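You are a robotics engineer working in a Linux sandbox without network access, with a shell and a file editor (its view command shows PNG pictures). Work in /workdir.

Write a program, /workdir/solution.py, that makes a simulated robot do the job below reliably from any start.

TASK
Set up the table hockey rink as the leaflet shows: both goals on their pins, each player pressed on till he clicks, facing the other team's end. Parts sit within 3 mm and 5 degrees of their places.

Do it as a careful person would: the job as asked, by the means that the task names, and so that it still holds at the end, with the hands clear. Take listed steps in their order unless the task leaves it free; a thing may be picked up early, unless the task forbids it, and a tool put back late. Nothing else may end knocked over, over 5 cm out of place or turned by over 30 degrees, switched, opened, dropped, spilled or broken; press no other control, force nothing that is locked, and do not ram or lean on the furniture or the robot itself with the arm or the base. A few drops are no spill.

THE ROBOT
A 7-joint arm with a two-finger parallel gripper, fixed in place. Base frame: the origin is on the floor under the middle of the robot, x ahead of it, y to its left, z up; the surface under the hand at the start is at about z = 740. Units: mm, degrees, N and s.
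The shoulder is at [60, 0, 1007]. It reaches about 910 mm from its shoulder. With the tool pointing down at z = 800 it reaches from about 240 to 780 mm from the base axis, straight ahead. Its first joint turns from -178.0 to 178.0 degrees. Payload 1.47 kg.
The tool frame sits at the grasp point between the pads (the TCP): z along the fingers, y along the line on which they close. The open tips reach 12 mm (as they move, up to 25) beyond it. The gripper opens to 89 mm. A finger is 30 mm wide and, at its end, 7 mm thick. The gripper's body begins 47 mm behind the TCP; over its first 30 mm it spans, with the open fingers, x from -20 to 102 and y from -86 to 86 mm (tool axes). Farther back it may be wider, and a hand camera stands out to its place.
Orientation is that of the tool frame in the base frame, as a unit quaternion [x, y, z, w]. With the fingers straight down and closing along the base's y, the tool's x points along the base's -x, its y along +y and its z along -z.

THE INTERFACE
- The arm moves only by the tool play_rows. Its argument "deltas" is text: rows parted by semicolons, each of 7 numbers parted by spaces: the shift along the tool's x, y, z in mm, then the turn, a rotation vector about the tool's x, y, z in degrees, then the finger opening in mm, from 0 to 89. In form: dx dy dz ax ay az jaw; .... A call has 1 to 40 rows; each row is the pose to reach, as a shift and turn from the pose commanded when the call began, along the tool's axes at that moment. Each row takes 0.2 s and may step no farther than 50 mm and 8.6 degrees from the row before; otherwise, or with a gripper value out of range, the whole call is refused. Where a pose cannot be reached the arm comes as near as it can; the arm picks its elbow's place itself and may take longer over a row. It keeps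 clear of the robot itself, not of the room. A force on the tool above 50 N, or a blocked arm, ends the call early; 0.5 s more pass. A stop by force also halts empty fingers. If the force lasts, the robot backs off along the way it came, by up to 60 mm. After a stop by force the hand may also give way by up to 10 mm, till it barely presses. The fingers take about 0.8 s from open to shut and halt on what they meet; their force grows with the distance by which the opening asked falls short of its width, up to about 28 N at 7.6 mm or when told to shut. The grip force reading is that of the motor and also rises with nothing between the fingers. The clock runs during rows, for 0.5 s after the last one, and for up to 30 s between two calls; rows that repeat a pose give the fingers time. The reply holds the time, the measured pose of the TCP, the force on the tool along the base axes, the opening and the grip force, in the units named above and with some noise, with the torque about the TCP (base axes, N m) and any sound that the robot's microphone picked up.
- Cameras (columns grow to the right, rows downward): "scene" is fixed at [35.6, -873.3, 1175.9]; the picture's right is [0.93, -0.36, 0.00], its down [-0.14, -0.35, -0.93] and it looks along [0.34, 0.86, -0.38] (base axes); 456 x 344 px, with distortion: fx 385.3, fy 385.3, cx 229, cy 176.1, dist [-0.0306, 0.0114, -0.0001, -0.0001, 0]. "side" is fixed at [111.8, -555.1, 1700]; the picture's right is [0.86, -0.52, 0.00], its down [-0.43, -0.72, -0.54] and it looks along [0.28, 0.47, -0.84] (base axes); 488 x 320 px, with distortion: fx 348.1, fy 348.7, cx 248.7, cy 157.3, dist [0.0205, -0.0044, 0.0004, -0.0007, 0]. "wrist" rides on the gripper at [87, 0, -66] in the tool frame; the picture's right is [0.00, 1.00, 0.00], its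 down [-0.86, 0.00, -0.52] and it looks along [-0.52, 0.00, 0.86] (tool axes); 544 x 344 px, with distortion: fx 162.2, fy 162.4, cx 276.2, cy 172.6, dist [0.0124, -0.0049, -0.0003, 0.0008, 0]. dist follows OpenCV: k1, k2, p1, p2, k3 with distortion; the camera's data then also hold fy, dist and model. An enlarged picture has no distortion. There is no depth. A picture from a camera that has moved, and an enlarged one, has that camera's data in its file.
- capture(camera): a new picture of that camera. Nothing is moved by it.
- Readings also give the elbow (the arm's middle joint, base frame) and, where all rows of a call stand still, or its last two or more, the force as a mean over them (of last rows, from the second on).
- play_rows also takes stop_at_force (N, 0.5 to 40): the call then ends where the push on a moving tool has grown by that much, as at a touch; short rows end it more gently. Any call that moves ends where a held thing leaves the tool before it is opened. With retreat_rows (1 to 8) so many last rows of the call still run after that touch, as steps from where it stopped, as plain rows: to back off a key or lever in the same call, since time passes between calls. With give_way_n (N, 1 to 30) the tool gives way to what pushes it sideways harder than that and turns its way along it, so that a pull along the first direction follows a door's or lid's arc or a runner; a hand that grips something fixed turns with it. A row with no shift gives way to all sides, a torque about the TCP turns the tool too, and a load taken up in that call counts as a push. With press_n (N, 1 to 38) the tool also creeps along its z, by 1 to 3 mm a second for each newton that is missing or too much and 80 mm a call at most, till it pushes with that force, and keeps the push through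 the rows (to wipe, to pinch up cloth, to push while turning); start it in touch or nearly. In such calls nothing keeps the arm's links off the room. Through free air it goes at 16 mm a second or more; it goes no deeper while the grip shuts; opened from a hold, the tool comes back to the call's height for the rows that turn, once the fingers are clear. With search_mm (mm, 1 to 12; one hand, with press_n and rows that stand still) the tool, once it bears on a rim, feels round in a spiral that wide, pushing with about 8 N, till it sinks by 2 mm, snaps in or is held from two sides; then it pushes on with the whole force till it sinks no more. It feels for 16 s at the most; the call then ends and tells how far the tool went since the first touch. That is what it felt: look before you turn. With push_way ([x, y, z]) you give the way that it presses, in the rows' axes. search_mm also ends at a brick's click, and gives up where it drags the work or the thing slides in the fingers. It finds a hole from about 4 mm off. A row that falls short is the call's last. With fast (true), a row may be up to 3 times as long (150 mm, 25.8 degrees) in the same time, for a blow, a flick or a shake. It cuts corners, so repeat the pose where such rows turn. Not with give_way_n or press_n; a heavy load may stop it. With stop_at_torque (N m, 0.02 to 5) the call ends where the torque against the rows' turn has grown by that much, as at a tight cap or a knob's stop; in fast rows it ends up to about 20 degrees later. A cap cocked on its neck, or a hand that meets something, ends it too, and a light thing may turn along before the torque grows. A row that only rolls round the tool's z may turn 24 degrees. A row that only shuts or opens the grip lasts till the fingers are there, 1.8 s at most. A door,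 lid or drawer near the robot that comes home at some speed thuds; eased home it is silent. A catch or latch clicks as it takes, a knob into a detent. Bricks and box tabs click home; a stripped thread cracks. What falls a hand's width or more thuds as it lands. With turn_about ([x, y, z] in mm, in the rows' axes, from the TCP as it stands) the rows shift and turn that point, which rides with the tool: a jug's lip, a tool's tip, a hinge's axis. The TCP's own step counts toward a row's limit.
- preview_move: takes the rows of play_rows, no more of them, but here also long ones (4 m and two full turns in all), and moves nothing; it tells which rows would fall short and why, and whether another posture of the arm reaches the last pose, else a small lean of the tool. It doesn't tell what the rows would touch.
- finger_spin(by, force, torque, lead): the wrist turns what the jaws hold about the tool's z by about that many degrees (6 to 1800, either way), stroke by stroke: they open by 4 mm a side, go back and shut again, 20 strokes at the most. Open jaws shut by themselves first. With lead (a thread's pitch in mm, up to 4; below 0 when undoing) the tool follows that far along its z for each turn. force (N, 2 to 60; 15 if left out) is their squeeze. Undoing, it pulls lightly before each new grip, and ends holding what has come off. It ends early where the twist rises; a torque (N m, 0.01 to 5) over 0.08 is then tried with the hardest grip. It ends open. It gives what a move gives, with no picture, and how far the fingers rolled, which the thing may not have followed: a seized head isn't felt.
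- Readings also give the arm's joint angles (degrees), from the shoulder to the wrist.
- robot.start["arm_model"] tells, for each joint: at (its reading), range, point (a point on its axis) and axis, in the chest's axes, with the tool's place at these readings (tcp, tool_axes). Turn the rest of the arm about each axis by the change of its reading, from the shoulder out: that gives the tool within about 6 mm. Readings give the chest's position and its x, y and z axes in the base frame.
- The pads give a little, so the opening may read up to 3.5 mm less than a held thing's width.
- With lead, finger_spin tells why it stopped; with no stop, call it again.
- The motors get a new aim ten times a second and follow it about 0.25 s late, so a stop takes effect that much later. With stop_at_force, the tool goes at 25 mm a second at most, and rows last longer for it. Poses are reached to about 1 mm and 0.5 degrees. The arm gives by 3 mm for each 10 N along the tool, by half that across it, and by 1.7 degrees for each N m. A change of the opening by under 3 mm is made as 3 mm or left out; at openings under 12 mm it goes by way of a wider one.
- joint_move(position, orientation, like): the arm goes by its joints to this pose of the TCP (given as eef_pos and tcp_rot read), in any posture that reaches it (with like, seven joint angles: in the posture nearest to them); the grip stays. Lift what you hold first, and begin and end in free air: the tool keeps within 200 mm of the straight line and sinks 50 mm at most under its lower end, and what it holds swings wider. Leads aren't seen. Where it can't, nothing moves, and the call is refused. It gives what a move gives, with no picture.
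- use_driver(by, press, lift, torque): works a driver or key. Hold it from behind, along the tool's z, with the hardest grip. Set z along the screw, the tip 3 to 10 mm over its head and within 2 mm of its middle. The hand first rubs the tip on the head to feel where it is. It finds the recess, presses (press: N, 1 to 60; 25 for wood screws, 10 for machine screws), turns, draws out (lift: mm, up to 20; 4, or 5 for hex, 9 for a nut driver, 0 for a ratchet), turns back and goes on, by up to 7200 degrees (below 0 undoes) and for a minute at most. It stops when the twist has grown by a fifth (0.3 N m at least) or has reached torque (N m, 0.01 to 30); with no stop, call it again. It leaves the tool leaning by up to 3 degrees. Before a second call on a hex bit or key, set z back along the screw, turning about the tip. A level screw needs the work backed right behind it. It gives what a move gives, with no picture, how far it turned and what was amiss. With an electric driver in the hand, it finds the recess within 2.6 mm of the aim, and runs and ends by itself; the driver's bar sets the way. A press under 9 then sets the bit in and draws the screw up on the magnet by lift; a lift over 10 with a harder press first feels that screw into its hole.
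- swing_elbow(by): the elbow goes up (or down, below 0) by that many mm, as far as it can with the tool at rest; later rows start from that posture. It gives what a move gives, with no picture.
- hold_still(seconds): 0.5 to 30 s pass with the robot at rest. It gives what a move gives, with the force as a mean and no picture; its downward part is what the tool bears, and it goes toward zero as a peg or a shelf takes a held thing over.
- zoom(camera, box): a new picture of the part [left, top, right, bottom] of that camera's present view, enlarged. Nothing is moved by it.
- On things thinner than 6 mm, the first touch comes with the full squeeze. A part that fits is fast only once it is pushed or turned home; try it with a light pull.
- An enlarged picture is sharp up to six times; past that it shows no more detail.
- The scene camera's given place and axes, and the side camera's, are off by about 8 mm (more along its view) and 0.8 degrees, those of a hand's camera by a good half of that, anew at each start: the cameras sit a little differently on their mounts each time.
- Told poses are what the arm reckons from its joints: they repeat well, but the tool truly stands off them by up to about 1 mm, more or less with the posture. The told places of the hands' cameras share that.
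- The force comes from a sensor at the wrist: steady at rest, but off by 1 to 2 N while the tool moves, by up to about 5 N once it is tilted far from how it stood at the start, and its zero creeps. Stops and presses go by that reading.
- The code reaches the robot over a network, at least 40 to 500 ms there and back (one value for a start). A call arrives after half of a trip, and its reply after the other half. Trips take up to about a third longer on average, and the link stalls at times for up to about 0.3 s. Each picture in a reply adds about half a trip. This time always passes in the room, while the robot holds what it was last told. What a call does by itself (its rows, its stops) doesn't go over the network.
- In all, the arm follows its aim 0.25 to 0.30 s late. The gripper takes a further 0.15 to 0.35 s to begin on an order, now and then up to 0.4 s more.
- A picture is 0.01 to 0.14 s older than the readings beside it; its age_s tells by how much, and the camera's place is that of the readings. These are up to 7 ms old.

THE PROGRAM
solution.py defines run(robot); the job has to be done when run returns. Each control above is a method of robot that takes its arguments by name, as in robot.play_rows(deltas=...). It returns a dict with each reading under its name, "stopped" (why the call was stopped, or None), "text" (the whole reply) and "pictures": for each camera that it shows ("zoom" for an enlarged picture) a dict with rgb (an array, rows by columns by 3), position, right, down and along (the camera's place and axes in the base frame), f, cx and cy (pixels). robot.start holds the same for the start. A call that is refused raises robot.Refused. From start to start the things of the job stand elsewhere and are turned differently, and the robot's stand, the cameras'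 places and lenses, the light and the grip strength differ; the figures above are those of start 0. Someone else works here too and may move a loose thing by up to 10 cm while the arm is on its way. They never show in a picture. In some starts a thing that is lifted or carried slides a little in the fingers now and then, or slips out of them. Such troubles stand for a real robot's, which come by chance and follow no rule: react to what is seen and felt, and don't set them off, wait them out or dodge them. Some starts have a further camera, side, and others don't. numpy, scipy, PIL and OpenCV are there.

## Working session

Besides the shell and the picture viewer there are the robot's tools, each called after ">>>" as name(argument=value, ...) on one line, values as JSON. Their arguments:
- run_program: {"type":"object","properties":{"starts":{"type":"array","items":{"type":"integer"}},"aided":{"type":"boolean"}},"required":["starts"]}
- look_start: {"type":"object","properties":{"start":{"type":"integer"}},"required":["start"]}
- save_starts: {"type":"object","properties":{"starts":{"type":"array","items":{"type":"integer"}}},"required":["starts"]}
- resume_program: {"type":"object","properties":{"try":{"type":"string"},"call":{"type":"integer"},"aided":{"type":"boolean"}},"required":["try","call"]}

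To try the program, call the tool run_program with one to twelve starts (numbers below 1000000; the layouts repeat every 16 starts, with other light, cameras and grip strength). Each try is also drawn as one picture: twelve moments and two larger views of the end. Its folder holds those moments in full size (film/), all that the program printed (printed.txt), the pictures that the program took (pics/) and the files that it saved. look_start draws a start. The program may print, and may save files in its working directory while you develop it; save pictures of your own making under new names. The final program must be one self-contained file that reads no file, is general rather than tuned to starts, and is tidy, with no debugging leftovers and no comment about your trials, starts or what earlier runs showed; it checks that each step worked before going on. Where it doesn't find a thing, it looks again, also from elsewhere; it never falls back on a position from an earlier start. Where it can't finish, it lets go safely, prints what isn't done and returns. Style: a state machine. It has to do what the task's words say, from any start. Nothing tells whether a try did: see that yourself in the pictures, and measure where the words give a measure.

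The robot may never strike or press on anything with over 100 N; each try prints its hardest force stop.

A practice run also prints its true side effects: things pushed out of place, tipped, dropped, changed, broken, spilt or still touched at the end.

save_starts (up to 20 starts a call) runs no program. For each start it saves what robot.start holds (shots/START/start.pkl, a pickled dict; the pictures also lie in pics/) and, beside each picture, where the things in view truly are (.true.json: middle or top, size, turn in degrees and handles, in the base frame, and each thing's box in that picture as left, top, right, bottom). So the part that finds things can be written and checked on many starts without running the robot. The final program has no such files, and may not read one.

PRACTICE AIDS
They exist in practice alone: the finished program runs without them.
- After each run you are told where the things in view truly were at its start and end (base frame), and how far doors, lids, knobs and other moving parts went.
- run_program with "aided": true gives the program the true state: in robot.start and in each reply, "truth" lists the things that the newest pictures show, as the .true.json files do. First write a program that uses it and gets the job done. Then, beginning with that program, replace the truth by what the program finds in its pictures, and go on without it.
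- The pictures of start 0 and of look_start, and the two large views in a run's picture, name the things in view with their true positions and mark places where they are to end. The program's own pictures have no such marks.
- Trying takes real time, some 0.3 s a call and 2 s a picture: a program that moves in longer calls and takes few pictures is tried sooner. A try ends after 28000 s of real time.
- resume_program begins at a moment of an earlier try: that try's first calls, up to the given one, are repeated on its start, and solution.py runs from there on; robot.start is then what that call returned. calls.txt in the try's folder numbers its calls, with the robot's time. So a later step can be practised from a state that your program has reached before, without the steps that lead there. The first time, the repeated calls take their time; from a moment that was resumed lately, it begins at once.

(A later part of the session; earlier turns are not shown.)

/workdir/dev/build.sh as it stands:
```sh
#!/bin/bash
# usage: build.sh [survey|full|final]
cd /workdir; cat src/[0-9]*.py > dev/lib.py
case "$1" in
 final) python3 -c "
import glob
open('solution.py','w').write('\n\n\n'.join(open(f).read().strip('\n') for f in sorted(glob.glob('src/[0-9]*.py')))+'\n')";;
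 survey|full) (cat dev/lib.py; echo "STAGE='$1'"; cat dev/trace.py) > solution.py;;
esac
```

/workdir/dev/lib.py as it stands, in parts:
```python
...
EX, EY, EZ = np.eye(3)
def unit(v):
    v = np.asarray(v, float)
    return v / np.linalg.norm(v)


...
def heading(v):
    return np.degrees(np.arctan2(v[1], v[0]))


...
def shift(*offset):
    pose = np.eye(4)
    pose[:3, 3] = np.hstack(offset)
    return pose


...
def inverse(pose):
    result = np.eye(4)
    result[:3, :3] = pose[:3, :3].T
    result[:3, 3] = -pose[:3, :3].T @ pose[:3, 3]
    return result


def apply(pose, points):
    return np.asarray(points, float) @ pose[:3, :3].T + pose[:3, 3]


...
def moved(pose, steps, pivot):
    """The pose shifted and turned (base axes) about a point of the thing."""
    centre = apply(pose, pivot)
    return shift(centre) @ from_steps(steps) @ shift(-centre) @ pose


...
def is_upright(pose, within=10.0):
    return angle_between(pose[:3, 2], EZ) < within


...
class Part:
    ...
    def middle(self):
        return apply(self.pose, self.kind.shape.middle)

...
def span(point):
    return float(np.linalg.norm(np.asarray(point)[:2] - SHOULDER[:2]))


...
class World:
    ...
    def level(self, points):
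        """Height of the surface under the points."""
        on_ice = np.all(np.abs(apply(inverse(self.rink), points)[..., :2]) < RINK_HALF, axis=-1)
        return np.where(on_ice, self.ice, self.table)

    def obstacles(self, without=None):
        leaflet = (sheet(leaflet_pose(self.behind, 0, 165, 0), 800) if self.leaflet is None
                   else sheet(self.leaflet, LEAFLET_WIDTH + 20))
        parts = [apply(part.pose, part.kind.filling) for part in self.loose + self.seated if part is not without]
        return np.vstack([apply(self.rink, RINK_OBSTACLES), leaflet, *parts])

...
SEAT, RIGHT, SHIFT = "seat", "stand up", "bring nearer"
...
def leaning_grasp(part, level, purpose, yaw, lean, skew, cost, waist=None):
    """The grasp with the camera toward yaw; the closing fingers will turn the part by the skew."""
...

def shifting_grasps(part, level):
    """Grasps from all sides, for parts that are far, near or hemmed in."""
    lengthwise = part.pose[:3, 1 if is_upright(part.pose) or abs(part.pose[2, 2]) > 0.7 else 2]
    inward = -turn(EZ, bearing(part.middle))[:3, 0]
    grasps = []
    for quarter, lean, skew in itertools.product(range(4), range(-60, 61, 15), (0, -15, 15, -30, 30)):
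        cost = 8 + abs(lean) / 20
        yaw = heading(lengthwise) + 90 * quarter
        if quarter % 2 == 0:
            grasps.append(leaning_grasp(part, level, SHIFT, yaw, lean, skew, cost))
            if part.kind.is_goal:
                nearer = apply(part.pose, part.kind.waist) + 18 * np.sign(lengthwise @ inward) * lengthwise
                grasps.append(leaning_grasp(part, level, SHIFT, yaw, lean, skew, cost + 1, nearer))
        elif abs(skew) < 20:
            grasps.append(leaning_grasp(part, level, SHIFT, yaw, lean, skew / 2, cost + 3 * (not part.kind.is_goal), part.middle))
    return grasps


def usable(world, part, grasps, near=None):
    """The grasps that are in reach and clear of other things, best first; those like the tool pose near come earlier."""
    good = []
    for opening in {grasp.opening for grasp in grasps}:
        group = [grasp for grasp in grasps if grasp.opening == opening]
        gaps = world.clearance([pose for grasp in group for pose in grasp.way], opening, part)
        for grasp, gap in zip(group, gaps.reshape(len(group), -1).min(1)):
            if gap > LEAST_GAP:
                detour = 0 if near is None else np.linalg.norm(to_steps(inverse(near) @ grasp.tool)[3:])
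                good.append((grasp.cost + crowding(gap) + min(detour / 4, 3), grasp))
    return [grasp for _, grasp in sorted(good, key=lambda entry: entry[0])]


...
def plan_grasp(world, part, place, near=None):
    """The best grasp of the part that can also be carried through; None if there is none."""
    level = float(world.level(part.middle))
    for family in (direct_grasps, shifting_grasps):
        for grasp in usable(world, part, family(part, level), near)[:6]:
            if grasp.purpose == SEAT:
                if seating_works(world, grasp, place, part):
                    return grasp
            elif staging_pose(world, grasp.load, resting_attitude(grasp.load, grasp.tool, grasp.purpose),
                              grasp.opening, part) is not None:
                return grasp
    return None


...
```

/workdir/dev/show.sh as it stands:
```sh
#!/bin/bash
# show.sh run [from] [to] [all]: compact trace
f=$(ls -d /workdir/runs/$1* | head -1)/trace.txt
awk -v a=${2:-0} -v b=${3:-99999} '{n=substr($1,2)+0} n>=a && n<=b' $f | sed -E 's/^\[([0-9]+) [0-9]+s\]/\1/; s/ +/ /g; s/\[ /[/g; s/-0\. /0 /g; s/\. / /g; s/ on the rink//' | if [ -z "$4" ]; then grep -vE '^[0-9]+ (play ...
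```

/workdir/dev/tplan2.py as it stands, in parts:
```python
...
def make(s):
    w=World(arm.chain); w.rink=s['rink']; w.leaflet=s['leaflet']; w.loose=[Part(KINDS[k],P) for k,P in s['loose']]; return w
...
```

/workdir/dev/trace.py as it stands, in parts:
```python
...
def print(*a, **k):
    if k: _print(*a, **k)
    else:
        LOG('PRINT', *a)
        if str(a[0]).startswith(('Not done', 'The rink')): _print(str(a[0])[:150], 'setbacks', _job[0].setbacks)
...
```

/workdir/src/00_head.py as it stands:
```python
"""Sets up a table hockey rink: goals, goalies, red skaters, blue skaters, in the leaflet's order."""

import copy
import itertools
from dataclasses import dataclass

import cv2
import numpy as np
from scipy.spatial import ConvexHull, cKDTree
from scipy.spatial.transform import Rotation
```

View /workdir/v/a.png

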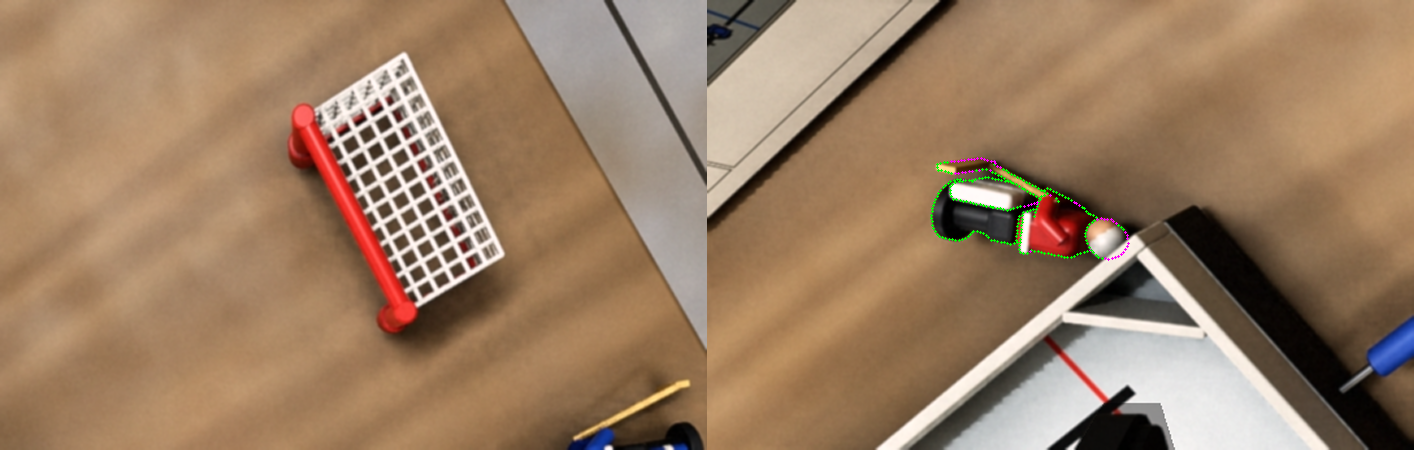

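```bash
cd /workdir && cat > dev/ed.py <<'EOF'
def sub(p, old, new):
    s=open(p).read(); assert s.count(old)==1,(p,old[:60],s.count(old)); open(p,'w').write(s.replace(old,new))
def between(p,a,b,new):
    s=open(p).read(); i=s.index(a); j=s.index(b,i); open(p,'w').write(s[:i]+new+s[j:])
J,P,A,W,V,S,E,K=['/workdir/src/'+n+'.py' for n in ('70_job','60_plan','40_arm','50_world','30_view','35_search','45_eye','25_kit')]
EOF
cd dev && python3 - <<'EOF'
from ed import *
between(P,'def shifting_grasps','def usable','''def shifting_grasps(part, level, offsets):
    """Grasps from all sides, for parts that are far, near or hemmed in; offsets move them along the fingers' width."""
    lengthwise = part.pose[:3, 1 if is_upright(part.pose) or abs(part.pose[2, 2]) > 0.7 else 2]
    grasps = []
    for quarter, lean, skew, offset in itertools.product(range(4), range(-60, 61, 15), (0, -15, 15, -30, 30), offsets):
        yaw, cost = heading(lengthwise) + 90 * quarter, 8 + abs(lean) / 20 + abs(offset) / 12
        if quarter % 2 == 0:
            hold = apply(part.pose, part.kind.waist) + offset * lengthwise
            if offset < 20 and (part.kind.is_goal or offset <= 0 or is_upright(part.pose)) and offset > -20 - 15 * (not part.kind.is_goal and not is_upright(part.pose)):
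                grasps.append(leaning_grasp(part, level, SHIFT, yaw, lean, skew, cost, hold))
        elif abs(skew) < 20 and abs(offset) < 20:
            hold = part.middle + offset / 2 * unit(np.cross(EZ, lengthwise))
            grasps.append(leaning_grasp(part, level, SHIFT, yaw, lean, skew / 2, cost + 3 * (not part.kind.is_goal), hold))
    return grasps


''')
between(P,'def shifting_grasps','def usable','''def shifting_grasps(part, level, off_centre):
    """Grasps from all sides, for parts that are far, near or hemmed in."""
    lying = not is_upright(part.pose) and abs(part.pose[2, 2]) < 0.7
    lengthwise = part.pose[:3, 2 if lying else 1]
    crosswise = unit(np.cross(EZ, lengthwise))
    along, across = (0,), (0,)
    if off_centre:
        along, across = (-18, 18) if part.kind.is_goal else (-16, -30, 8) if lying else (-8, 8), (-9, 9)
    holds = [(quarter, apply(part.pose, part.kind.waist) + offset * lengthwise, abs(offset) / 15, (0, -15, 15, -30, 30))
             for quarter in (0, 2) for offset in along]
    holds += [(quarter, part.middle + offset * crosswise, 3 * (not part.kind.is_goal), (0, -8, 8))
              for quarter in (1, 3) for offset in across]
    return [leaning_grasp(part, level, SHIFT, heading(lengthwise) + 90 * quarter, lean, skew, 8 + cost + abs(lean) / 20, hold)
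            for quarter, hold, cost, skews in holds for skew in skews for lean in range(-60, 61, 15)]


''')
sub(P,'''    for family in (direct_grasps, shifting_grasps):
        for grasp in usable(world, part, family(part, level), near)[:6]:''','''    for family in (direct_grasps, partial(shifting_grasps, off_centre=False), partial(shifting_grasps, off_centre=True)):
        for grasp in usable(world, part, family(part, level), near)[:6]:''')
sub('/workdir/src/00_head.py','from dataclasses import dataclass\n','from dataclasses import dataclass\nfrom functools import partial\n')
EOF
./build.sh; cat > tmc.py <<'EOF'
"""Monte Carlo: one part at a random free spot round the rink; is there a plan?"""
from tplan2 import *
seed=int(sys.argv[1]); rng=np.random.default_rng(seed); fails=[]; count={}
S=[pickle.load(open(f,'rb')) for f in sorted(glob.glob('../runs/009*/end.pkl'))]
t0=time.time()
for k in range(int(sys.argv[2])):
    w=make(S[rng.integers(len(S))]); i=rng.integers(len(w.loose)); part=w.loose.pop(i); tree=cKDTree(w.obstacles()[:,:2])
    while True:
        q=apply(w.behind,(rng.uniform(-480,480),rng.uniform(-270,290),0))
        P=shift(q[:2]-part.middle[:2],0)@moved(part.pose,np.r_[0,0,0,0,0,rng.uniform(0,360)],part.kind.shape.middle)
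        pts=apply(P,part.kind.filling)
        gap=tree.query(pts[:,:2])[0].min()
        if 190<span(q)<850 and (w.level(pts)==w.table).all() and 3<gap<40: break
    part.pose=P; w.loose.append(part); place=[p for p in w.places if p.kind is part.kind][0]
    g=plan_grasp(w,part,place); key=g.purpose if g else 'NONE'; count[key]=count.get(key,0)+1
    if not g: fails.append((w.rink,w.leaflet,[(p.kind.name,p.pose) for p in w.loose])); print(part.kind.name,apply(inverse(w.behind),part.middle)[:2],'span',round(span(q)),'gap',round(gap),flush=True)
print(count,round(time.time()-t0)); pickle.dump(fails,open(f'/tmp/fails{seed}.pkl','wb'))
EOF
export OMP_NUM_THREADS=1 OPENBLAS_NUM_THREADS=1; python3 tplan2.py 009_start8; python3 tmc.py 1 120 > /tmp/a.txt & python3 tmc.py 2 120 > /tmp/b.txt; wait; cat /tmp/a.txt /tmp/b.txt
```

```text
009_start8 gg736:br9/33 se0/21 |gg799:br10/9 se0/18 |rg704:br14/13 st0/19 se0/26 |bg483:st0/19 se0/19 |rs668:st0/19 se0/20 |rs595:st0/19 se0/31 |rs308:st0/19 se0/34 |bs585:st0/19 se0/26 |bs726:st0/19 se0/27 |bs534:st0/19 se0/19  27sTraceback (most recent call last):
  File "/workdir/dev/tmc.py", line 7, in <module>
    w=make(S[rng.integers(len(S))]); i=rng.integers(len(w.loose)); part=w.loose.pop(i); tree=cKDTree(w.obstacles()[:,:2])
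                                       ~~~~~~~~~~~~^^^^^^^^^^^^^^
  File "numpy/random/_generator.pyx", line 677, in numpy.random._generator.Generator.integers
  File "numpy/random/_bounded_integers.pyx", line 1334, in numpy.random._bounded_integers._rand_int64
ValueError: high <= 0
Traceback (most recent call last):
  File "/workdir/dev/tmc.py", line 7, in <module>
    w=make(S[rng.integers(len(S))]); i=rng.integers(len(w.loose)); part=w.loose.pop(i); tree=cKDTree(w.obstacles()[:,:2])
                                       ~~~~~~~~~~~~^^^^^^^^^^^^^^
  File "numpy/random/_generator.pyx", line 677, in numpy.random._generator.Generator.integers
  File "numpy/random/_bounded_integers.pyx", line 1334, in numpy.random._bounded_integers._rand_int64
ValueError: high <= 0
```

```bash
cd /workdir/dev && sed -i "s/^t0=time.time()/S=[s for s in S if len(s['loose'])==10]; t0=time.time()/" tmc.py; export OMP_NUM_THREADS=1 OPENBLAS_NUM_THREADS=1; python3 tmc.py 1 130 > /tmp/a.txt & python3 tmc.py 2 130 > /tmp/b.txt; wait; cat /tmp/a.txt /tmp/b.txt
```

```text
blue skater [-219.  283.] span 834 gap 6
red skater [-359.  276.] span 796 gap 31
{'stand up': 69, 'bring nearer': 47, 'seat': 12, 'NONE': 2} 77
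red skater [-392.  252.] span 845 gap 7
{'bring nearer': 50, 'stand up': 64, 'seat': 15, 'NONE': 1} 76
```

```bash
cd /workdir && dev/build.sh full && python3 -m pyflakes solution.py 2>/dev/null | head
```

```text
(no output)
```

>>> run_program(starts=[0,1,2,3,4,5,6,7,8,9,10,11])

```text
start 0: the program ran to its end; ended at 936 s after 556 calls; force stops 0; side effects: none; picture: runs/012_start0/film.png
truly, at the start (base frame, mm): table hockey rink middle [453.0, 49.0, 767.0], turned -94.0 degrees; hockey goal middle [482.0, 432.0, 762.0], turned -12.0 degrees; hockey goal middle [243.0, -283.0, 762.0], turned 25.0 degrees; red hockey goalie middle [237.0, -145.0, 752.0], turned 65.0 degrees; red hockey skater middle [214.0, 176.0, 751.0], turned 79.0 degrees; red hockey skater middle [308.0, 451.0, 754.0], turned 137.0 degrees; red hockey skater middle [503.0, -413.0, 754.0], turned 160.0 degrees; blue hockey goalie middle [258.0, 115.0, 752.0], turned -124.0 degrees; blue hockey skater middle [365.0, -331.0, 751.0], turned 169.0 degrees; blue hockey skater middle [331.0, -393.0, 751.0], turned -77.0 degrees; blue hockey skater middle [340.0, 536.0, 751.0], turned 119.0 degrees
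truly, at the end (base frame, mm): table hockey rink middle [453.0, 49.0, 767.0], turned -94.0 degrees; hockey goal middle [468.0, 244.0, 796.0], turned -94.0 degrees; hockey goal middle [439.0, -146.0, 796.0], turned 86.0 degrees; red hockey goalie middle [465.0, 203.0, 806.0], turned -95.0 degrees; red hockey skater middle [509.0, 123.0, 806.0], turned -94.0 degrees; red hockey skater middle [441.0, 78.0, 806.0], turned -94.0 degrees; red hockey skater middle [545.0, -50.0, 806.0], turned -94.0 degrees; blue hockey goalie middle [442.0, -105.0, 806.0], turned -93.0 degrees; blue hockey skater middle [362.0, 148.0, 806.0], turned -94.0 degrees; blue hockey skater middle [398.0, -25.0, 806.0], turned -94.0 degrees; blue hockey skater middle [466.0, 20.0, 806.0], turned -91.0 degrees; leaflet middle [769.0, 104.0, 873.0], turned -88.0 degrees
The rink is set up. setbacks 0

start 1: the program ran to its end; ended at 959 s after 551 calls; force stops 0; side effects: none; picture: runs/012_start1/film.png
truly, at the start (base frame, mm): table hockey rink middle [572.0, 12.0, 767.0], turned -93.0 degrees; hockey goal middle [702.0, 375.0, 762.0], turned 85.0 degrees; hockey goal middle [667.0, -360.0, 762.0], turned -163.0 degrees; red hockey goalie middle [604.0, -362.0, 752.0], turned 167.0 degrees; red hockey skater middle [376.0, 98.0, 754.0], turned -75.0 degrees; red hockey skater middle [377.0, 258.0, 754.0], turned -101.0 degrees; red hockey skater middle [371.0, -212.0, 754.0], turned -100.0 degrees; blue hockey goalie middle [458.0, 373.0, 752.0], turned -140.0 degrees; blue hockey skater middle [461.0, -377.0, 751.0], turned -41.0 degrees; blue hockey skater middle [360.0, -26.0, 751.0], turned 122.0 degrees; blue hockey skater middle [344.0, 447.0, 751.0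], turned 31.0 degrees
truly, at the end (base frame, mm): table hockey rink middle [572.0, 14.0, 767.0], turned -94.0 degrees; hockey goal middle [560.0, -181.0, 796.0], turned 86.0 degrees; hockey goal middle [584.0, 209.0, 796.0], turned -94.0 degrees; red hockey goalie middle [582.0, 168.0, 806.0], turned -93.0 degrees; red hockey skater middle [627.0, 89.0, 806.0], turned -94.0 degrees; red hockey skater middle [665.0, -84.0, 806.0], turned -92.0 degrees; red hockey skater middle [559.0, 43.0, 806.0], turned -94.0 degrees; blue hockey goalie middle [563.0, -140.0, 806.0], turned -93.0 degrees; blue hockey skater middle [480.0, 112.0, 806.0], turned -93.0 degrees; blue hockey skater middle [585.0, -14.0, 806.0], turned -93.0 degrees; blue hockey skater middle [517.0, -60.0, 806.0], turned -93.0 degrees; leaflet middle [882.0, -32.0, 873.0], turned -89.0 degrees
The rink is set up. setbacks 1

start 2: the program ran to its end; ended at 1108 s after 623 calls; force stops 0; side effects: none; picture: runs/012_start2/film.png
truly, at the start (base frame, mm): table hockey rink middle [536.0, 161.0, 767.0], turned -88.0 degrees; hockey goal middle [610.0, 663.0, 762.0], turned 7.0 degrees; hockey goal middle [726.0, -225.0, 762.0], turned 73.0 degrees; red hockey goalie middle [443.0, -188.0, 752.0], turned 53.0 degrees; red hockey skater middle [395.0, 635.0, 754.0], turned -152.0 degrees; red hockey skater middle [496.0, 637.0, 754.0], turned -44.0 degrees; red hockey skater middle [527.0, -221.0, 754.0], turned 169.0 degrees; blue hockey goalie middle [354.0, 491.0, 752.0], turned -96.0 degrees; blue hockey skater middle [340.0, 81.0, 751.0], turned -164.0 degrees; blue hockey skater middle [318.0, -29.0, 751.0], turned 122.0 degrees; blue hockey skater middle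 [373.0, 557.0, 751.0], turned 59.0 degrees
truly, at the end (base frame, mm): table hockey rink middle [536.0, 161.0, 767.0], turned -88.0 degrees; hockey goal middle [530.0, 357.0, 796.0], turned -88.0 degrees; hockey goal middle [542.0, -34.0, 796.0], turned 92.0 degrees; red hockey goalie middle [531.0, 316.0, 806.0], turned -90.0 degrees; red hockey skater middle [637.0, 72.0, 806.0], turned -88.0 degrees; red hockey skater middle [584.0, 241.0, 806.0], turned -89.0 degrees; red hockey skater middle [520.0, 189.0, 806.0], turned -89.0 degrees; blue hockey goalie middle [541.0, 7.0, 806.0], turned -88.0 degrees; blue hockey skater middle [435.0, 250.0, 806.0], turned -88.0 degrees; blue hockey skater middle [488.0, 82.0, 806.0], turned -88.0 degrees; blue hockey skater middle [552.0, 134.0, 806.0], turned -89.0 degrees; leaflet middle [860.0, 219.0, 873.0], turned -92.0 degrees
The rink is set up. setbacks 0

start 3: the program ran to its end; ended at 1384 s after 648 calls; force stops 0; side effects: none; picture: runs/012_start3/film.png
truly, at the start (base frame, mm): table hockey rink middle [446.0, -114.0, 767.0], turned -90.0 degrees; hockey goal middle [486.0, 331.0, 762.0], turned 41.0 degrees; hockey goal middle [602.0, -501.0, 762.0], turned -166.0 degrees; red hockey goalie middle [432.0, -489.0, 752.0], turned 177.0 degrees; red hockey skater middle [587.0, 246.0, 754.0], turned -107.0 degrees; red hockey skater middle [256.0, 168.0, 754.0], turned 11.0 degrees; red hockey skater middle [228.0, -515.0, 754.0], turned -47.0 degrees; blue hockey goalie middle [242.0, 13.0, 752.0], turned -4.0 degrees; blue hockey skater middle [334.0, -513.0, 751.0], turned -103.0 degrees; blue hockey skater middle [267.0, -400.0, 751.0], turned -77.0 degrees;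 blue hockey skater middle [405.0, 246.0, 751.0], turned -26.0 degrees; leaflet middle [754.0, -237.0, 873.0], turned -91.0 degrees
truly, at the end (base frame, mm): table hockey rink middle [446.0, -114.0, 767.0], turned -90.0 degrees; hockey goal middle [445.0, -309.0, 796.0], turned 90.0 degrees; hockey goal middle [446.0, 82.0, 796.0], turned -90.0 degrees; red hockey goalie middle [446.0, 41.0, 806.0], turned -91.0 degrees; red hockey skater middle [431.0, -86.0, 806.0], turned -89.0 degrees; red hockey skater middle [544.0, -206.0, 806.0], turned -89.0 degrees; red hockey skater middle [530.0, -80.0, 806.0], turned -172.0 degrees; blue hockey goalie middle [446.0, -268.0, 806.0], turned -90.0 degrees; blue hockey skater middle [334.0, -513.0, 751.0], turned -103.0 degrees; blue hockey skater middle [267.0, -400.0, 751.0], turned -77.0 degrees; blue hockey skater middle [405.0, 246.0, 751.0], turned -26.0 degrees; leaflet middle [754.0, -237.0, 873.0], turned -91.0 degrees
Not done: red skater at (-85, 50) on the rink; blue skater at (-85, -98) on the rink; blue skater at (85, -50) on the rink; blue skater at (35, 15) on setbacks 3

start 4: the program ran to its end; ended at 935 s after 527 calls; force stops 0; side effects: none; picture: runs/012_start4/film.png
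truly, at the start (base frame, mm): table hockey rink middle [490.0, -44.0, 767.0], turned -89.0 degrees; hockey goal middle [473.0, 294.0, 762.0], turned -79.0 degrees; hockey goal middle [655.0, -447.0, 762.0], turned 81.0 degrees; red hockey goalie middle [306.0, -228.0, 752.0], turned -96.0 degrees; red hockey skater middle [287.0, 139.0, 754.0], turned -20.0 degrees; red hockey skater middle [285.0, 310.0, 754.0], turned -70.0 degrees; red hockey skater middle [379.0, -386.0, 754.0], turned -82.0 degrees; blue hockey goalie middle [405.0, 441.0, 752.0], turned -6.0 degrees; blue hockey skater middle [303.0, -311.0, 751.0], turned 108.0 degrees; blue hockey skater middle [504.0, -437.0, 751.0], turned 39.0 degrees; blue hockey skater middle [330.0, 416.0, 751.0], turned -105.0 degrees
truly, at the end (base frame, mm): table hockey rink middle [490.0, -44.0, 767.0], turned -89.0 degrees; hockey goal middle [486.0, 151.0, 796.0], turned -89.0 degrees; hockey goal middle [495.0, -240.0, 796.0], turned 91.0 degrees; red hockey goalie middle [487.0, 110.0, 806.0], turned -90.0 degrees; red hockey skater middle [539.0, 35.0, 806.0], turned -88.0 degrees; red hockey skater middle [475.0, -17.0, 806.0], turned -89.0 degrees; red hockey skater middle [590.0, -134.0, 806.0], turned -89.0 degrees; blue hockey goalie middle [494.0, -199.0, 806.0], turned -89.0 degrees; blue hockey skater middle [390.0, 46.0, 806.0], turned -88.0 degrees; blue hockey skater middle [442.0, -123.0, 806.0], turned -88.0 degrees; blue hockey skater middle [506.0, -72.0, 806.0], turned -89.0 degrees; leaflet middle [805.0, -79.0, 873.0], turned -93.0 degrees
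The rink is set up. setbacks 0

start 5: the program ran to its end; ended at 1101 s after 562 calls; force stops 0; side effects: none; picture: runs/012_start5/film.png
truly, at the start (base frame, mm): table hockey rink middle [503.0, 94.0, 767.0], turned -92.0 degrees; hockey goal middle [615.0, 478.0, 762.0], turned -49.0 degrees; hockey goal middle [495.0, -296.0, 762.0], turned -89.0 degrees; red hockey goalie middle [349.0, -377.0, 752.0], turned 96.0 degrees; red hockey skater middle [384.0, 572.0, 754.0], turned 125.0 degrees; red hockey skater middle [459.0, 465.0, 754.0], turned -21.0 degrees; red hockey skater middle [608.0, -271.0, 754.0], turned 108.0 degrees; blue hockey goalie middle [317.0, 378.0, 752.0], turned 166.0 degrees; blue hockey skater middle [315.0, -282.0, 751.0], turned -25.0 degrees; blue hockey skater middle [410.0, -241.0, 751.0], turned -97.0 degrees; blue hockey skater middle [307.0, 265.0, 751.0], turned -36.0 degrees; leaflet middle [795.0, 125.0, 873.0], turned -89.0 degrees
truly, at the end (base frame, mm): table hockey rink middle [503.0, 94.0, 767.0], turned -92.0 degrees; hockey goal middle [510.0, 289.0, 796.0], turned -92.0 degrees; hockey goal middle [496.0, -102.0, 796.0], turned 88.0 degrees; red hockey goalie middle [509.0, 248.0, 806.0], turned -92.0 degrees; red hockey skater middle [556.0, 170.0, 806.0], turned -92.0 degrees; red hockey skater middle [598.0, -2.0, 806.0], turned -92.0 degrees; red hockey skater middle [489.0, 122.0, 806.0], turned -92.0 degrees; blue hockey goalie middle [497.0, -61.0, 806.0], turned -92.0 degrees; blue hockey skater middle [408.0, 189.0, 806.0], turned -92.0 degrees; blue hockey skater middle [517.0, 65.0, 806.0], turned -92.0 degrees; blue hockey skater middle [450.0, 18.0, 806.0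], turned -91.0 degrees; leaflet middle [795.0, 125.0, 873.0], turned -89.0 degrees
The rink is set up. setbacks 0

start 6: the program ran to its end; ended at 658 s after 367 calls; force stops 0; side effects: none; picture: runs/012_start6/film.png
truly, at the start (base frame, mm): table hockey rink middle [392.0, 357.0, 767.0], turned -45.0 degrees; hockey goal middle [329.0, 771.0, 762.0], turned -48.0 degrees; hockey goal middle [737.0, 164.0, 762.0], turned 109.0 degrees; red hockey goalie middle [570.0, 17.0, 752.0], turned 6.0 degrees; red hockey skater middle [90.0, 586.0, 754.0], turned -165.0 degrees; red hockey skater middle [143.0, 682.0, 754.0], turned 6.0 degrees; red hockey skater middle [654.0, 104.0, 754.0], turned 66.0 degrees; blue hockey goalie middle [162.0, 332.0, 752.0], turned -128.0 degrees; blue hockey skater middle [466.0, 19.0, 751.0], turned -34.0 degrees; blue hockey skater middle [621.0, 33.0, 751.0], turned 134.0 degrees; blue hockey skater middle [-2.0, 490.0, 751.0], turned 131.0 degrees; leaflet middle [639.0, 595.0, 873.0], turned -47.0 degrees
truly, at the end (base frame, mm): table hockey rink middle [392.0, 357.0, 767.0], turned -45.0 degrees; hockey goal middle [360.0, 277.0, 796.0], turned -148.0 degrees; hockey goal middle [530.0, 219.0, 796.0], turned 135.0 degrees; red hockey goalie middle [570.0, 17.0, 752.0], turned 6.0 degrees; red hockey skater middle [90.0, 586.0, 754.0], turned -165.0 degrees; red hockey skater middle [143.0, 682.0, 754.0], turned 6.0 degrees; red hockey skater middle [654.0, 104.0, 754.0], turned 66.0 degrees; blue hockey goalie middle [162.0, 332.0, 752.0], turned -128.0 degrees; blue hockey skater middle [466.0, 19.0, 751.0], turned -34.0 degrees; blue hockey skater middle [621.0, 33.0, 751.0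], turned 134.0 degrees; blue hockey skater middle [-2.0, 490.0, 751.0], turned 131.0 degrees; leaflet middle [639.0, 595.0, 873.0], turned -47.0 degrees
Not done: goal at (-180, 0) on the rink; red goalie at (-158, 0) on the rink; blue goalie at (158, -0) on the rink; red skater at (85, 98) on the rink setbacks 41

start 7: the program ran to its end; ended at 1143 s after 656 calls; force stops 0; side effects: none; picture: runs/012_start7/film.png
truly, at the start (base frame, mm): table hockey rink middle [397.0, 401.0, 767.0], turned -47.0 degrees; hockey goal middle [54.0, 572.0, 762.0], turned -96.0 degrees; hockey goal middle [692.0, 183.0, 762.0], turned -52.0 degrees; red hockey goalie middle [424.0, 88.0, 752.0], turned 162.0 degrees; red hockey skater middle [-23.0, 644.0, 754.0], turned 96.0 degrees; red hockey skater middle [-61.0, 561.0, 754.0], turned 134.0 degrees; red hockey skater middle [505.0, -12.0, 754.0], turned -17.0 degrees; blue hockey goalie middle [194.0, 675.0, 752.0], turned -70.0 degrees; blue hockey skater middle [606.0, -68.0, 751.0], turned -131.0 degrees; blue hockey skater middle [602.0, 42.0, 751.0], turned 157.0 degrees; blue hockey skater middle [151.0, 631.0, 751.0], turned -48.0 degrees
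truly, at the end (base frame, mm): table hockey rink middle [397.0, 401.0, 767.0], turned -47.0 degrees; hockey goal middle [263.0, 544.0, 796.0], turned -47.0 degrees; hockey goal middle [531.0, 259.0, 796.0], turned 133.0 degrees; red hockey goalie middle [291.0, 514.0, 806.0], turned -48.0 degrees; red hockey skater middle [380.0, 492.0, 806.0], turned -47.0 degrees; red hockey skater middle [531.0, 401.0, 806.0], turned -46.0 degrees; red hockey skater middle [367.0, 411.0, 806.0], turned -46.0 degrees; blue hockey goalie middle [502.0, 288.0, 806.0], turned -46.0 degrees; blue hockey skater middle [427.0, 391.0, 806.0], turned -45.0 degrees; blue hockey skater middle [262.0, 401.0, 806.0], turned -46.0 degrees; blue hockey skater middle [414.0, 310.0, 806.0], turned -46.0 degrees; leaflet middle [627.0, 615.0, 873.0], turned -42.0 degrees
The rink is set up. setbacks 0

start 8: the program ran to its end; ended at 1096 s after 586 calls; force stops 0; side effects: none; picture: runs/012_start8/film.png
truly, at the start (base frame, mm): table hockey rink middle [449.0, 295.0, 767.0], turned -42.0 degrees; hockey goal middle [336.0, 682.0, 762.0], turned 105.0 degrees; hockey goal middle [852.0, 105.0, 762.0], turned 130.0 degrees; red hockey goalie middle [704.0, 286.0, 752.0], turned -2.0 degrees; red hockey skater middle [178.0, 285.0, 754.0], turned -64.0 degrees; red hockey skater middle [192.0, 656.0, 754.0], turned -85.0 degrees; red hockey skater middle [655.0, -33.0, 754.0], turned 154.0 degrees; blue hockey goalie middle [73.0, 483.0, 752.0], turned 42.0 degrees; blue hockey skater middle [786.0, 13.0, 751.0], turned -160.0 degrees; blue hockey skater middle [588.0, -82.0, 751.0], turned 64.0 degrees; blue hockey skater middle [81.0, 585.0, 751.0],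 turned 96.0 degrees
truly, at the end (base frame, mm): table hockey rink middle [448.0, 294.0, 767.0], turned -43.0 degrees; hockey goal middle [592.0, 162.0, 796.0], turned 137.0 degrees; hockey goal middle [304.0, 427.0, 796.0], turned -43.0 degrees; red hockey goalie middle [334.0, 399.0, 806.0], turned -43.0 degrees; red hockey skater middle [582.0, 304.0, 806.0], turned -42.0 degrees; red hockey skater middle [425.0, 384.0, 806.0], turned -42.0 degrees; red hockey skater middle [417.0, 302.0, 806.0], turned -42.0 degrees; blue hockey goalie middle [561.0, 190.0, 806.0], turned -41.0 degrees; blue hockey skater middle [314.0, 284.0, 806.0], turned -42.0 degrees; blue hockey skater middle [478.0, 286.0, 806.0], turned -42.0 degrees; blue hockey skater middle [471.0, 205.0, 806.0], turned -42.0 degrees; leaflet middle [728.0, 498.0, 873.0], turned -42.0 degrees
The rink is set up. setbacks 0

start 9: the program ran to its end; ended at 344 s after 189 calls; force stops 5, the hardest at 193 N; side effects: none; picture: runs/012_start9/film.png
truly, at the start (base frame, mm): table hockey rink middle [579.0, 162.0, 767.0], turned 89.0 degrees; hockey goal middle [726.0, 534.0, 762.0], turned -107.0 degrees; hockey goal middle [704.0, -195.0, 762.0], turned 22.0 degrees; red hockey goalie middle [364.0, -68.0, 752.0], turned 87.0 degrees; red hockey skater middle [383.0, 272.0, 754.0], turned 18.0 degrees; red hockey skater middle [374.0, 347.0, 754.0], turned -79.0 degrees; red hockey skater middle [495.0, -200.0, 754.0], turned 122.0 degrees; blue hockey goalie middle [548.0, 577.0, 752.0], turned -8.0 degrees; blue hockey skater middle [417.0, -220.0, 751.0], turned -132.0 degrees; blue hockey skater middle [354.0, 46.0, 751.0], turned 149.0 degrees; blue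 hockey skater middle [379.0, 462.0, 751.0], turned 104.0 degrees
truly, at the end (base frame, mm): table hockey rink middle [588.0, 177.0, 767.0], turned 87.0 degrees; hockey goal middle [726.0, 534.0, 762.0], turned -107.0 degrees; hockey goal middle [580.0, -17.0, 796.0], turned 87.0 degrees; red hockey goalie middle [364.0, -68.0, 752.0], turned 87.0 degrees; red hockey skater middle [383.0, 272.0, 754.0], turned 18.0 degrees; red hockey skater middle [374.0, 347.0, 754.0], turned -79.0 degrees; red hockey skater middle [495.0, -200.0, 754.0], turned 122.0 degrees; blue hockey goalie middle [548.0, 577.0, 752.0], turned -8.0 degrees; blue hockey skater middle [417.0, -220.0, 751.0], turned -132.0 degrees; blue hockey skater middle [354.0, 46.0, 751.0], turned 149.0 degrees; blue hockey skater middle [379.0, 462.0, 751.0], turned 104.0 degrees; leaflet middle [857.0, 179.0, 873.0], turned -92.0 degrees
Not done: goal at (180, -0) on the rink; red goalie at (-158, 0) on the rink; blue goalie at (158, -0) on the rink; red skater at (85, 98) on the rink setbacks 12

start 10: the program ran to its end; ended at 1205 s after 579 calls; force stops 0; side effects: none; picture: runs/012_start10/film.png
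truly, at the start (base frame, mm): table hockey rink middle [438.0, 315.0, 767.0], turned -43.0 degrees; hockey goal middle [169.0, 704.0, 762.0], turned 132.0 degrees; hockey goal middle [814.0, 252.0, 762.0], turned 102.0 degrees; red hockey goalie middle [663.0, 9.0, 752.0], turned 75.0 degrees; red hockey skater middle [153.0, 532.0, 754.0], turned 40.0 degrees; red hockey skater middle [373.0, 773.0, 754.0], turned -26.0 degrees; red hockey skater middle [576.0, -49.0, 754.0], turned 44.0 degrees; blue hockey goalie middle [55.0, 543.0, 752.0], turned -110.0 degrees; blue hockey skater middle [757.0, 133.0, 751.0], turned 142.0 degrees; blue hockey skater middle [411.0, 55.0, 751.0], turned 66.0 degrees; blue hockey skater middle [231.0, 606.0, 751.0], turned 128.0 degrees
truly, at the end (base frame, mm): table hockey rink middle [438.0, 315.0, 767.0], turned -43.0 degrees; hockey goal middle [582.0, 182.0, 796.0], turned 137.0 degrees; hockey goal middle [294.0, 447.0, 796.0], turned -43.0 degrees; red hockey goalie middle [325.0, 419.0, 806.0], turned -43.0 degrees; red hockey skater middle [408.0, 323.0, 806.0], turned -42.0 degrees; red hockey skater middle [415.0, 404.0, 806.0], turned -42.0 degrees; red hockey skater middle [572.0, 324.0, 806.0], turned -43.0 degrees; blue hockey goalie middle [552.0, 210.0, 806.0], turned -42.0 degrees; blue hockey skater middle [469.0, 307.0, 806.0], turned -42.0 degrees; blue hockey skater middle [304.0, 305.0, 806.0], turned -41.0 degrees; blue hockey skater middle [461.0, 225.0, 806.0], turned -41.0 degrees; leaflet middle [641.0, 566.0, 873.0], turned -43.0 degrees
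The rink is set up. setbacks 0

start 11: the program ran to its end; ended at 1005 s after 558 calls; force stops 0; side effects: none; picture: runs/012_start11/film.png
truly, at the start (base frame, mm): table hockey rink middle [509.0, -72.0, 767.0], turned -90.0 degrees; hockey goal middle [776.0, 236.0, 762.0], turned 152.0 degrees; hockey goal middle [595.0, -440.0, 762.0], turned 19.0 degrees; red hockey goalie middle [373.0, -520.0, 752.0], turned 118.0 degrees; red hockey skater middle [665.0, 306.0, 754.0], turned 167.0 degrees; red hockey skater middle [337.0, 295.0, 754.0], turned -90.0 degrees; red hockey skater middle [298.0, -255.0, 754.0], turned -102.0 degrees; blue hockey goalie middle [299.0, 218.0, 752.0], turned 62.0 degrees; blue hockey skater middle [473.0, -445.0, 751.0], turned 75.0 degrees; blue hockey skater middle [317.0, -359.0, 751.0], turned -16.0 degrees; blue hockey skater middle [569.0, 425.0, 751.0], turned 130.0 degrees
truly, at the end (base frame, mm): table hockey rink middle [509.0, -72.0, 767.0], turned -90.0 degrees; hockey goal middle [508.0, 123.0, 796.0], turned -90.0 degrees; hockey goal middle [509.0, -268.0, 796.0], turned 90.0 degrees; red hockey goalie middle [508.0, 82.0, 806.0], turned -92.0 degrees; red hockey skater middle [494.0, -45.0, 806.0], turned -90.0 degrees; red hockey skater middle [607.0, -164.0, 806.0], turned -90.0 degrees; red hockey skater middle [559.0, 6.0, 806.0], turned -88.0 degrees; blue hockey goalie middle [509.0, -227.0, 806.0], turned -90.0 degrees; blue hockey skater middle [410.0, 19.0, 806.0], turned -89.0 degrees; blue hockey skater middle [523.0, -100.0, 806.0], turned -90.0 degrees; blue hockey skater middle [458.0, -150.0, 806.0], turned -89.0 degrees; leaflet middle [798.0, -45.0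, 873.0], turned -84.0 degrees
The rink is set up. setbacks 1
```

```bash
cd /workdir && dev/show.sh 012_start9 28 200 | grep -v "^[0-9]* scan" | cut -c1-250 | head -90
```

```text
30 identify [379.3 257.5 754.6] red skater [382.3 271.4 754.6] up[0.31, -0.95, 0.05] x[0.91, 0.32, 0.25] s0.76 o659 OK 1.5s
31 identify [354.1 61.1 754.6] blue skater [353.6 44.8 751.7] up[0.52, 0.85, 0.05] x[0.85, -0.51, -0.14] s0.75 o603 OK 1.3s
35 identify [509.6 -197.4 754.6] red skater [493.5 -198.4 753.9] up[0.85, 0.53, 0.02] x[-0.51, 0.82, 0.27] s0.70 o641 OK 1.6s
36 identify [371.3 -70.5 754.6] red goalie [361.8 -67.6 752.3] up[1.0, -0.04, 0.03] x[0.04, 1.0, -0.07] s0.57 o947 OK 1.4s
37 identify [401.9 -215.4 754.6] blue skater [416.1 -218.9 751.8] up[-0.74, 0.67, 0.05] x[0.66, 0.73, -0.17] s0.79 o526 OK 1.4s
40 identify [721.2 -185.2 754.6] goal [702.1 -194 762.9] up[-0.0, -0.0, 1.0] x[0.93, 0.37, 0.0] s0.62 o1622 OK 1.5s
40 == choose
40 == approach goal at (-180, 0) seat tw39 lean0 op89 c0.0
43 look_again True [0.9 -1 0 0 0.3 0.4]
44 == take goal at (-180, 0) seat tw39 lean0 op89 c0.0
49 load 0.64 [1 0.3 -0.8 0 -1 -0.2] w 65.9
49 == carry_to_pins
51 fit check_rink [0.1 0.1 0 0 0 0 ] 0.46
52 load 0.61 [-0.3 0.3 0.2 -0.7 0.2 -0.6] w 65.9
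52 == seat
54 load 0.6 [0.3 0.2 -0.3 0.6 0 0.4] w 65.9
54 fit aim [0.2 -0.2 0 0 0 0.1] 0.7
54 aim [0.2 -0.4 0 0 0 0.1] held [-0.8 0.4 23.4 0.5 0.2 -0.8]
56 play_ [575.2 -39.1 816.6] w 65.9 F [0 0 0.1] q [-143, -28, 135, 116, 29, 48, -113] TOUCH 
56 == press_in_grip
64 == inspect
65 fit inspect [-0.3 -0.2 -0.4 0 0 -0.2] 0.79
65 PRINT goal at (-180, 0): set
65 == choose
65 == approach goal at (180, -0) bring nearer tw35 lean60 op88 c11.0
68 look_again True [-0.9 0.4 0 0.2 -0.1 0 ]
69 == take goal at (180, -0) bring nearer tw35 lean60 op88 c11.0
72 PRINT take: the arm fell short
72 SETBACK in take the arm fell short
72 == recover
76 == choose
76 == approach goal at (180, -0) bring nearer tw35 lean60 op88 c11.0
78 look_again True [0.2 0.2 -0.1 0 0 0.1]
79 == take goal at (180, -0) bring nearer tw35 lean60 op88 c11.0
82 PRINT take: the arm fell short
82 SETBACK in take the arm fell short
82 == recover
86 == choose
86 == approach goal at (180, -0) bring nearer tw35 lean60 op88 c11.0
88 look_again True [-0.1 -0.1 0 0 0 0 ]
89 == take goal at (180, -0) bring nearer tw35 lean60 op88 c11.0
92 PRINT take: the arm fell short
92 SETBACK in take the arm fell short
92 == recover
96 == choose
96 == approach goal at (180, -0) bring nearer tw35 lean60 op88 c11.0
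98 look_again True [-0.1 0.1 0 0 0 -0.1]
99 == take goal at (180, -0) bring nearer tw34 lean60 op88 c11.0
102 PRINT take: the arm fell short
102 SETBACK in take the arm fell short
102 == recover
106 == choose
106 == approach goal at (180, -0) bring nearer tw34 lean60 op88 c11.0
108 look_again True [0.2 -0.2 0 0 0 0.1]
109 == take goal at (180, -0) bring nearer tw35 lean60 op88 c11.0
112 PRINT take: the arm fell short
112 SETBACK in take the arm fell short
112 == recover
116 == choose
116 == approach goal at (180, -0) bring nearer tw35 lean60 op88 c11.0
117 play_ [709 477.5 798.6] w 88.0 F [-2.6 0.1 4.9] q [-147, -64, 175, 63, 91, 37, -110] STOP stopped in row 10: the force on the tool passed its limit at 50 N (the readings are from after the stop); the commanded pose is now the 
117 PRINT approach: the arm did not get through
117 SETBACK in approach the arm did not get through
117 == recover
121 == choose
121 == approach goal at (180, -0) bring nearer tw35 lean60 op88 c11.0
123 look_again True [0 -0.1 0 0 0 0 ]
124 == take goal at (180, -0) bring nearer tw35 lean60 op88 c11.0
127 PRINT take: the arm fell short
127 SETBACK in take the arm fell short
127 == recover
128 play_ [698.7 469.4 784.7] w 88.0 F [-9.5 -3.6 20.4] q [-138, -65, 157, 67, 108, 49, -116] STOP stopped in row 6: the force on the tool passed its limit at 193 N (the readings are from after the stop); the commanded pose is now
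131 == choose
131 == approach goal at (180, -0) bring nearer tw35 lean60 op88 c11.0
133 look_again True [0.1 0.2 0 0 0 0 ]
134 == take goal at (180, -0) bring nearer tw35 lean60 op88 c11.0
135 play_ [714.4 493.1 800.3] w 88.0 F [-10.8 -13.6 29.8] q [-143, -67, 169, 58, 94, 40, -108] STOP stopped in row 5: the force on the tool passed its limit at 50 N (the readings are from after the stop); the commanded pose is now
135 PRINT take: the arm did not get through
135 SETBACK in take the arm did not get through
135 == recover
139 == choose
139 == approach goal at (180, -0) bring nearer tw35 lean60 op88 c11.0
141 look_again True [0 -0.1 0 0 0 0 ]
142 == take goal at (180, -0) bring nearer tw35 lean60 op88 c11.0
143 play_ [715.2 491.7 801 ] w 88.0 F [-27.6 -32.4 58.6] q [-143, -67, 168, 58, 95, 40, -108] STOP stopped in row 5: the force on the tool passed its limit at 50 N (the readings are from after the stop); the commanded pose is now 
143 PRINT take: the arm did not get through
143 SETBACK in take the arm did not get through
143 == recover
147 == choose
147 == approach goal at (180, -0) bring nearer tw35 lean60 op88 c11.0
```

```bash
cd /workdir && dev/show.sh 012_start9 0 84 all | grep -E "play_|swing|joint" | cut -c1-330 | awk 'NR<=14 || NR>=30'; python3 - <<'EOF'
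import pickle
s=pickle.load(open('runs/012_start9/start.pkl','rb')); print(s['arm_model']['range'], s['joint angles'], s['chest position'], s['arm_model']['point'])
for n in range(12):
    s=pickle.load(open(f'runs/012_start{n}/start.pkl','rb')); print(n,s['joint angles'],s['eef_pos'])
EOF
```

```text
1 joint [417.3 129.9 1140.3] w 88.7 F [0.1 -0.1 0 ] q [20, -34, 0, 126, 0, 68, 0] 
2 play_ [416.8 129.7 1140.2] w 88.7 F [0.1 0 0.1] q [20, -34, 0, 126, 0, 68, 0] 
5 play_ [521.2 146.7 982.1] w 88.7 F [0.7 0 -0.1] q [18, -11, 0, 133, 0, 38, 0] 
7 play_ [553.7 290.3 897.6] w 88.7 F [0.1 0.2 0.2] q [32, 29, 10, 91, -31, 72, 120] 
9 play_ [588.8 256.7 913.8] w 88.7 F [0 0.2 0.1] q [7, 28, 19, 90, 1, 65, 77] 
11 play_ [579 73.1 914 ] w 88.7 F [-0.1 0 0.1] q [-20, 18, 35, 106, -22, 65, -62] 
13 play_ [597.5 9.9 890.5] w 88.7 F [-0.2 0.1 0.2] q [-46, 34, 43, 98, 12, 68, -114] 
15 play_ [578.1 162.7 1033.6] w 88.7 F [0.3 0 0.3] q [-59, -35, 74, 129, 40, 29, -7] 
16 swing [577.7 162.9 1034.1] w 88.7 F [0.2 -0.2 0.1] q [-25, -12, 43, 131, -13, 23, 31] ['out of reach, approached as far as the arm can: row 1']
19 play_ [636 479.6 952.4] w 88.7 F [0.5 0.2 0.2] q [14, 50, 44, 65, -40, 55, 17] 
23 play_ [430.3 487 954.9] w 88.7 F [-0.3 -0.3 0.1] q [1, 28, 60, 104, -34, 48, 22] 
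27 play_ [354.8 153.2 967 ] w 88.7 F [-0.1 -0.6 0.1] q [-101, 48, 137, 148, -37, 67, 30] 
28 swing [354.7 153.5 967 ] w 88.7 F [0.3 -0.2 0.2] q [-140, 35, 169, 150, -8, 56, 6] ['out of reach, approached as far as the arm can: row 1']
32 play_ [398.9 -180.6 955.4] w 88.7 F [0.2 -0.6 -0.1] q [-158, 42, 133, 149, -42, 50, 31] 
60 play_ [575.2 -39 816.4] w 65.9 F [-1.8 -0.2 8.9] q [-143, -28, 135, 116, 29, 47, -113] 
61 play_ [575.1 -39.2 816.5] w 65.9 F [0.3 0.4 8.4] q [-143, -28, 135, 116, 29, 47, -113] 
62 play_ [574.4 -39 816.7] w 65.9 F [0.1 0 0.6] q [-143, -28, 135, 116, 29, 48, -113] 
63 play_ [574.5 -39 816.7] w 84.0 F [0 0.3 -0.1] q [-143, -28, 135, 116, 29, 48, -113] 
64 play_ [575.2 -39.6 861.7] w 84.0 F [0 0 -0.2] q [-139, -24, 130, 114, 24, 53, -110] 
66 play_ [705.4 480.8 800.5] w 88.0 F [0.3 0.1 2.4] q [-133, -67, 150, 64, 110, 50, -109] 
67 play_ [707.2 480.3 801.1] w 88.0 F [-1.8 0 4.7] q [-133, -67, 150, 64, 110, 49, -110] 
70 play_ [716.5 491 798.1] w 88.0 F [-5.2 -7.4 15.5] q [-134, -71, 148, 57, 108, 48, -104] 
71 play_ [717.5 493.1 798.8] w 88.0 F [-5.9 -12.1 24.2] q [-134, -72, 148, 56, 108, 48, -104] 
72 play_ [717 493.5 799.1] w 88.0 F [-5.2 -15.2 33.3] q [-134, -72, 148, 56, 109, 48, -105] 
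73 play_ [698.3 470.5 789.3] w 88.0 F [0.5 0.7 1 ] q [-134, -66, 151, 68, 115, 54, -117] 
74 play_ [657.1 445.7 950.8] w 88.0 F [0.2 0 -0.2] q [-110, -57, 118, 66, 58, 61, -24] 
75 swing [656.7 445.7 951.2] w 88.0 F [0.5 -0.1 -0.3] q [-140, -41, 175, 70, 5, 47, -2] ['out of reach, approached as far as the arm can: row 1']
77 play_ [708.5 480.6 800.5] w 88.0 F [0.7 1.2 1.8] q [-147, -64, 176, 62, 90, 38, -111] 
80 play_ [716.1 490.9 798.3] w 88.0 F [-2.9 -6.2 12.3] q [-143, -68, 168, 57, 93, 40, -106] 
81 play_ [717.3 493.8 798.8] w 88.0 F [-4.5 -9.9 21 ] q [-142, -68, 168, 56, 93, 39, -106] 
82 play_ [716.9 495.2 800.1] w 88.0 F [-5.1 -12.5 30.2] q [-140, -69, 163, 56, 98, 41, -107] 
83 play_ [698.6 469.2 790.9] w 88.0 F [0.5 0.6 0.3] q [-139, -64, 160, 68, 109, 49, -118] 
84 play_ [656.8 448.7 951.6] w 88.0 F [0.2 0.2 -0.1] q [-111, -57, 119, 65, 56, 61, -24] 
[[-175.0, 175.0], [-116.0, 118.0], [-175.0, 175.0], [-3.0, 181.0], [-175.0, 175.0], [-95.0, 178.0], [-175.0, 175.0]] [90.0, -38.7, -53.6, 120.6, -30.3, 85.6, -134.0] [0.0, 0.1, 1007.1] [[60.0, 0.0, 0.0], [60.0, 0.0, 0.0], [59.9, -183.3, 228.6], [102.1, -158.9, 248.1], [371.1, 63.2, 288.1], [371.1, 63.2, 288.1], [423.8, 117.8, 191.0]]
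0 [-89.9, -51.5, 45.4, 120.8, 34.3, 98.7, 128.4] [383.0, -84.0, 1087.9]
1 [91.5, -42.6, -60.6, 117.7, -36.1, 87.1, -139.0] [458.6, 64.0, 1039.2]
2 [66.7, 0.0, 1.7, 99.9, 0.0, 80.1, -111.6] [236.3, 445.6, 1070.9]
3 [-56.7, -8.7, 35.0, 111.5, 5.1, 75.7, 156.6] [479.2, -144.4, 1046.4]
4 [-51.8, -1.8, -1.0, 100.5, 0.0, 81.3, 127.2] [344.3, -374.2, 1079.8]
5 [-95.6, -51.7, 64.5, 122.6, 45.0, 87.1, 133.8] [459.6, -55.0, 996.9]
6 [49.1, -9.2, 1.0, 123.0, 0.2, 66.2, -130.0] [332.7, 326.9, 990.8]
7 [69.3, -37.5, -36.2, 126.2, -21.2, 85.9, -139.3] [376.6, 108.3, 1066.0]
8 [89.9, -44.9, -63.8, 123.0, -39.7, 82.9, -139.3] [460.2, 47.7, 1000.4]
9 [90.0, -38.7, -53.6, 120.6, -30.3, 85.6, -134.0] [423.4, 117.8, 1048.3]
10 [82.9, -50.1, -43.3, 121.2, -32.1, 98.3, -133.6] [380.2, 62.4, 1092.2]
11 [-39.8, -12.9, 3.5, 114.4, 0.8, 78.5, 143.4] [394.8, -241.8, 1065.4]
```

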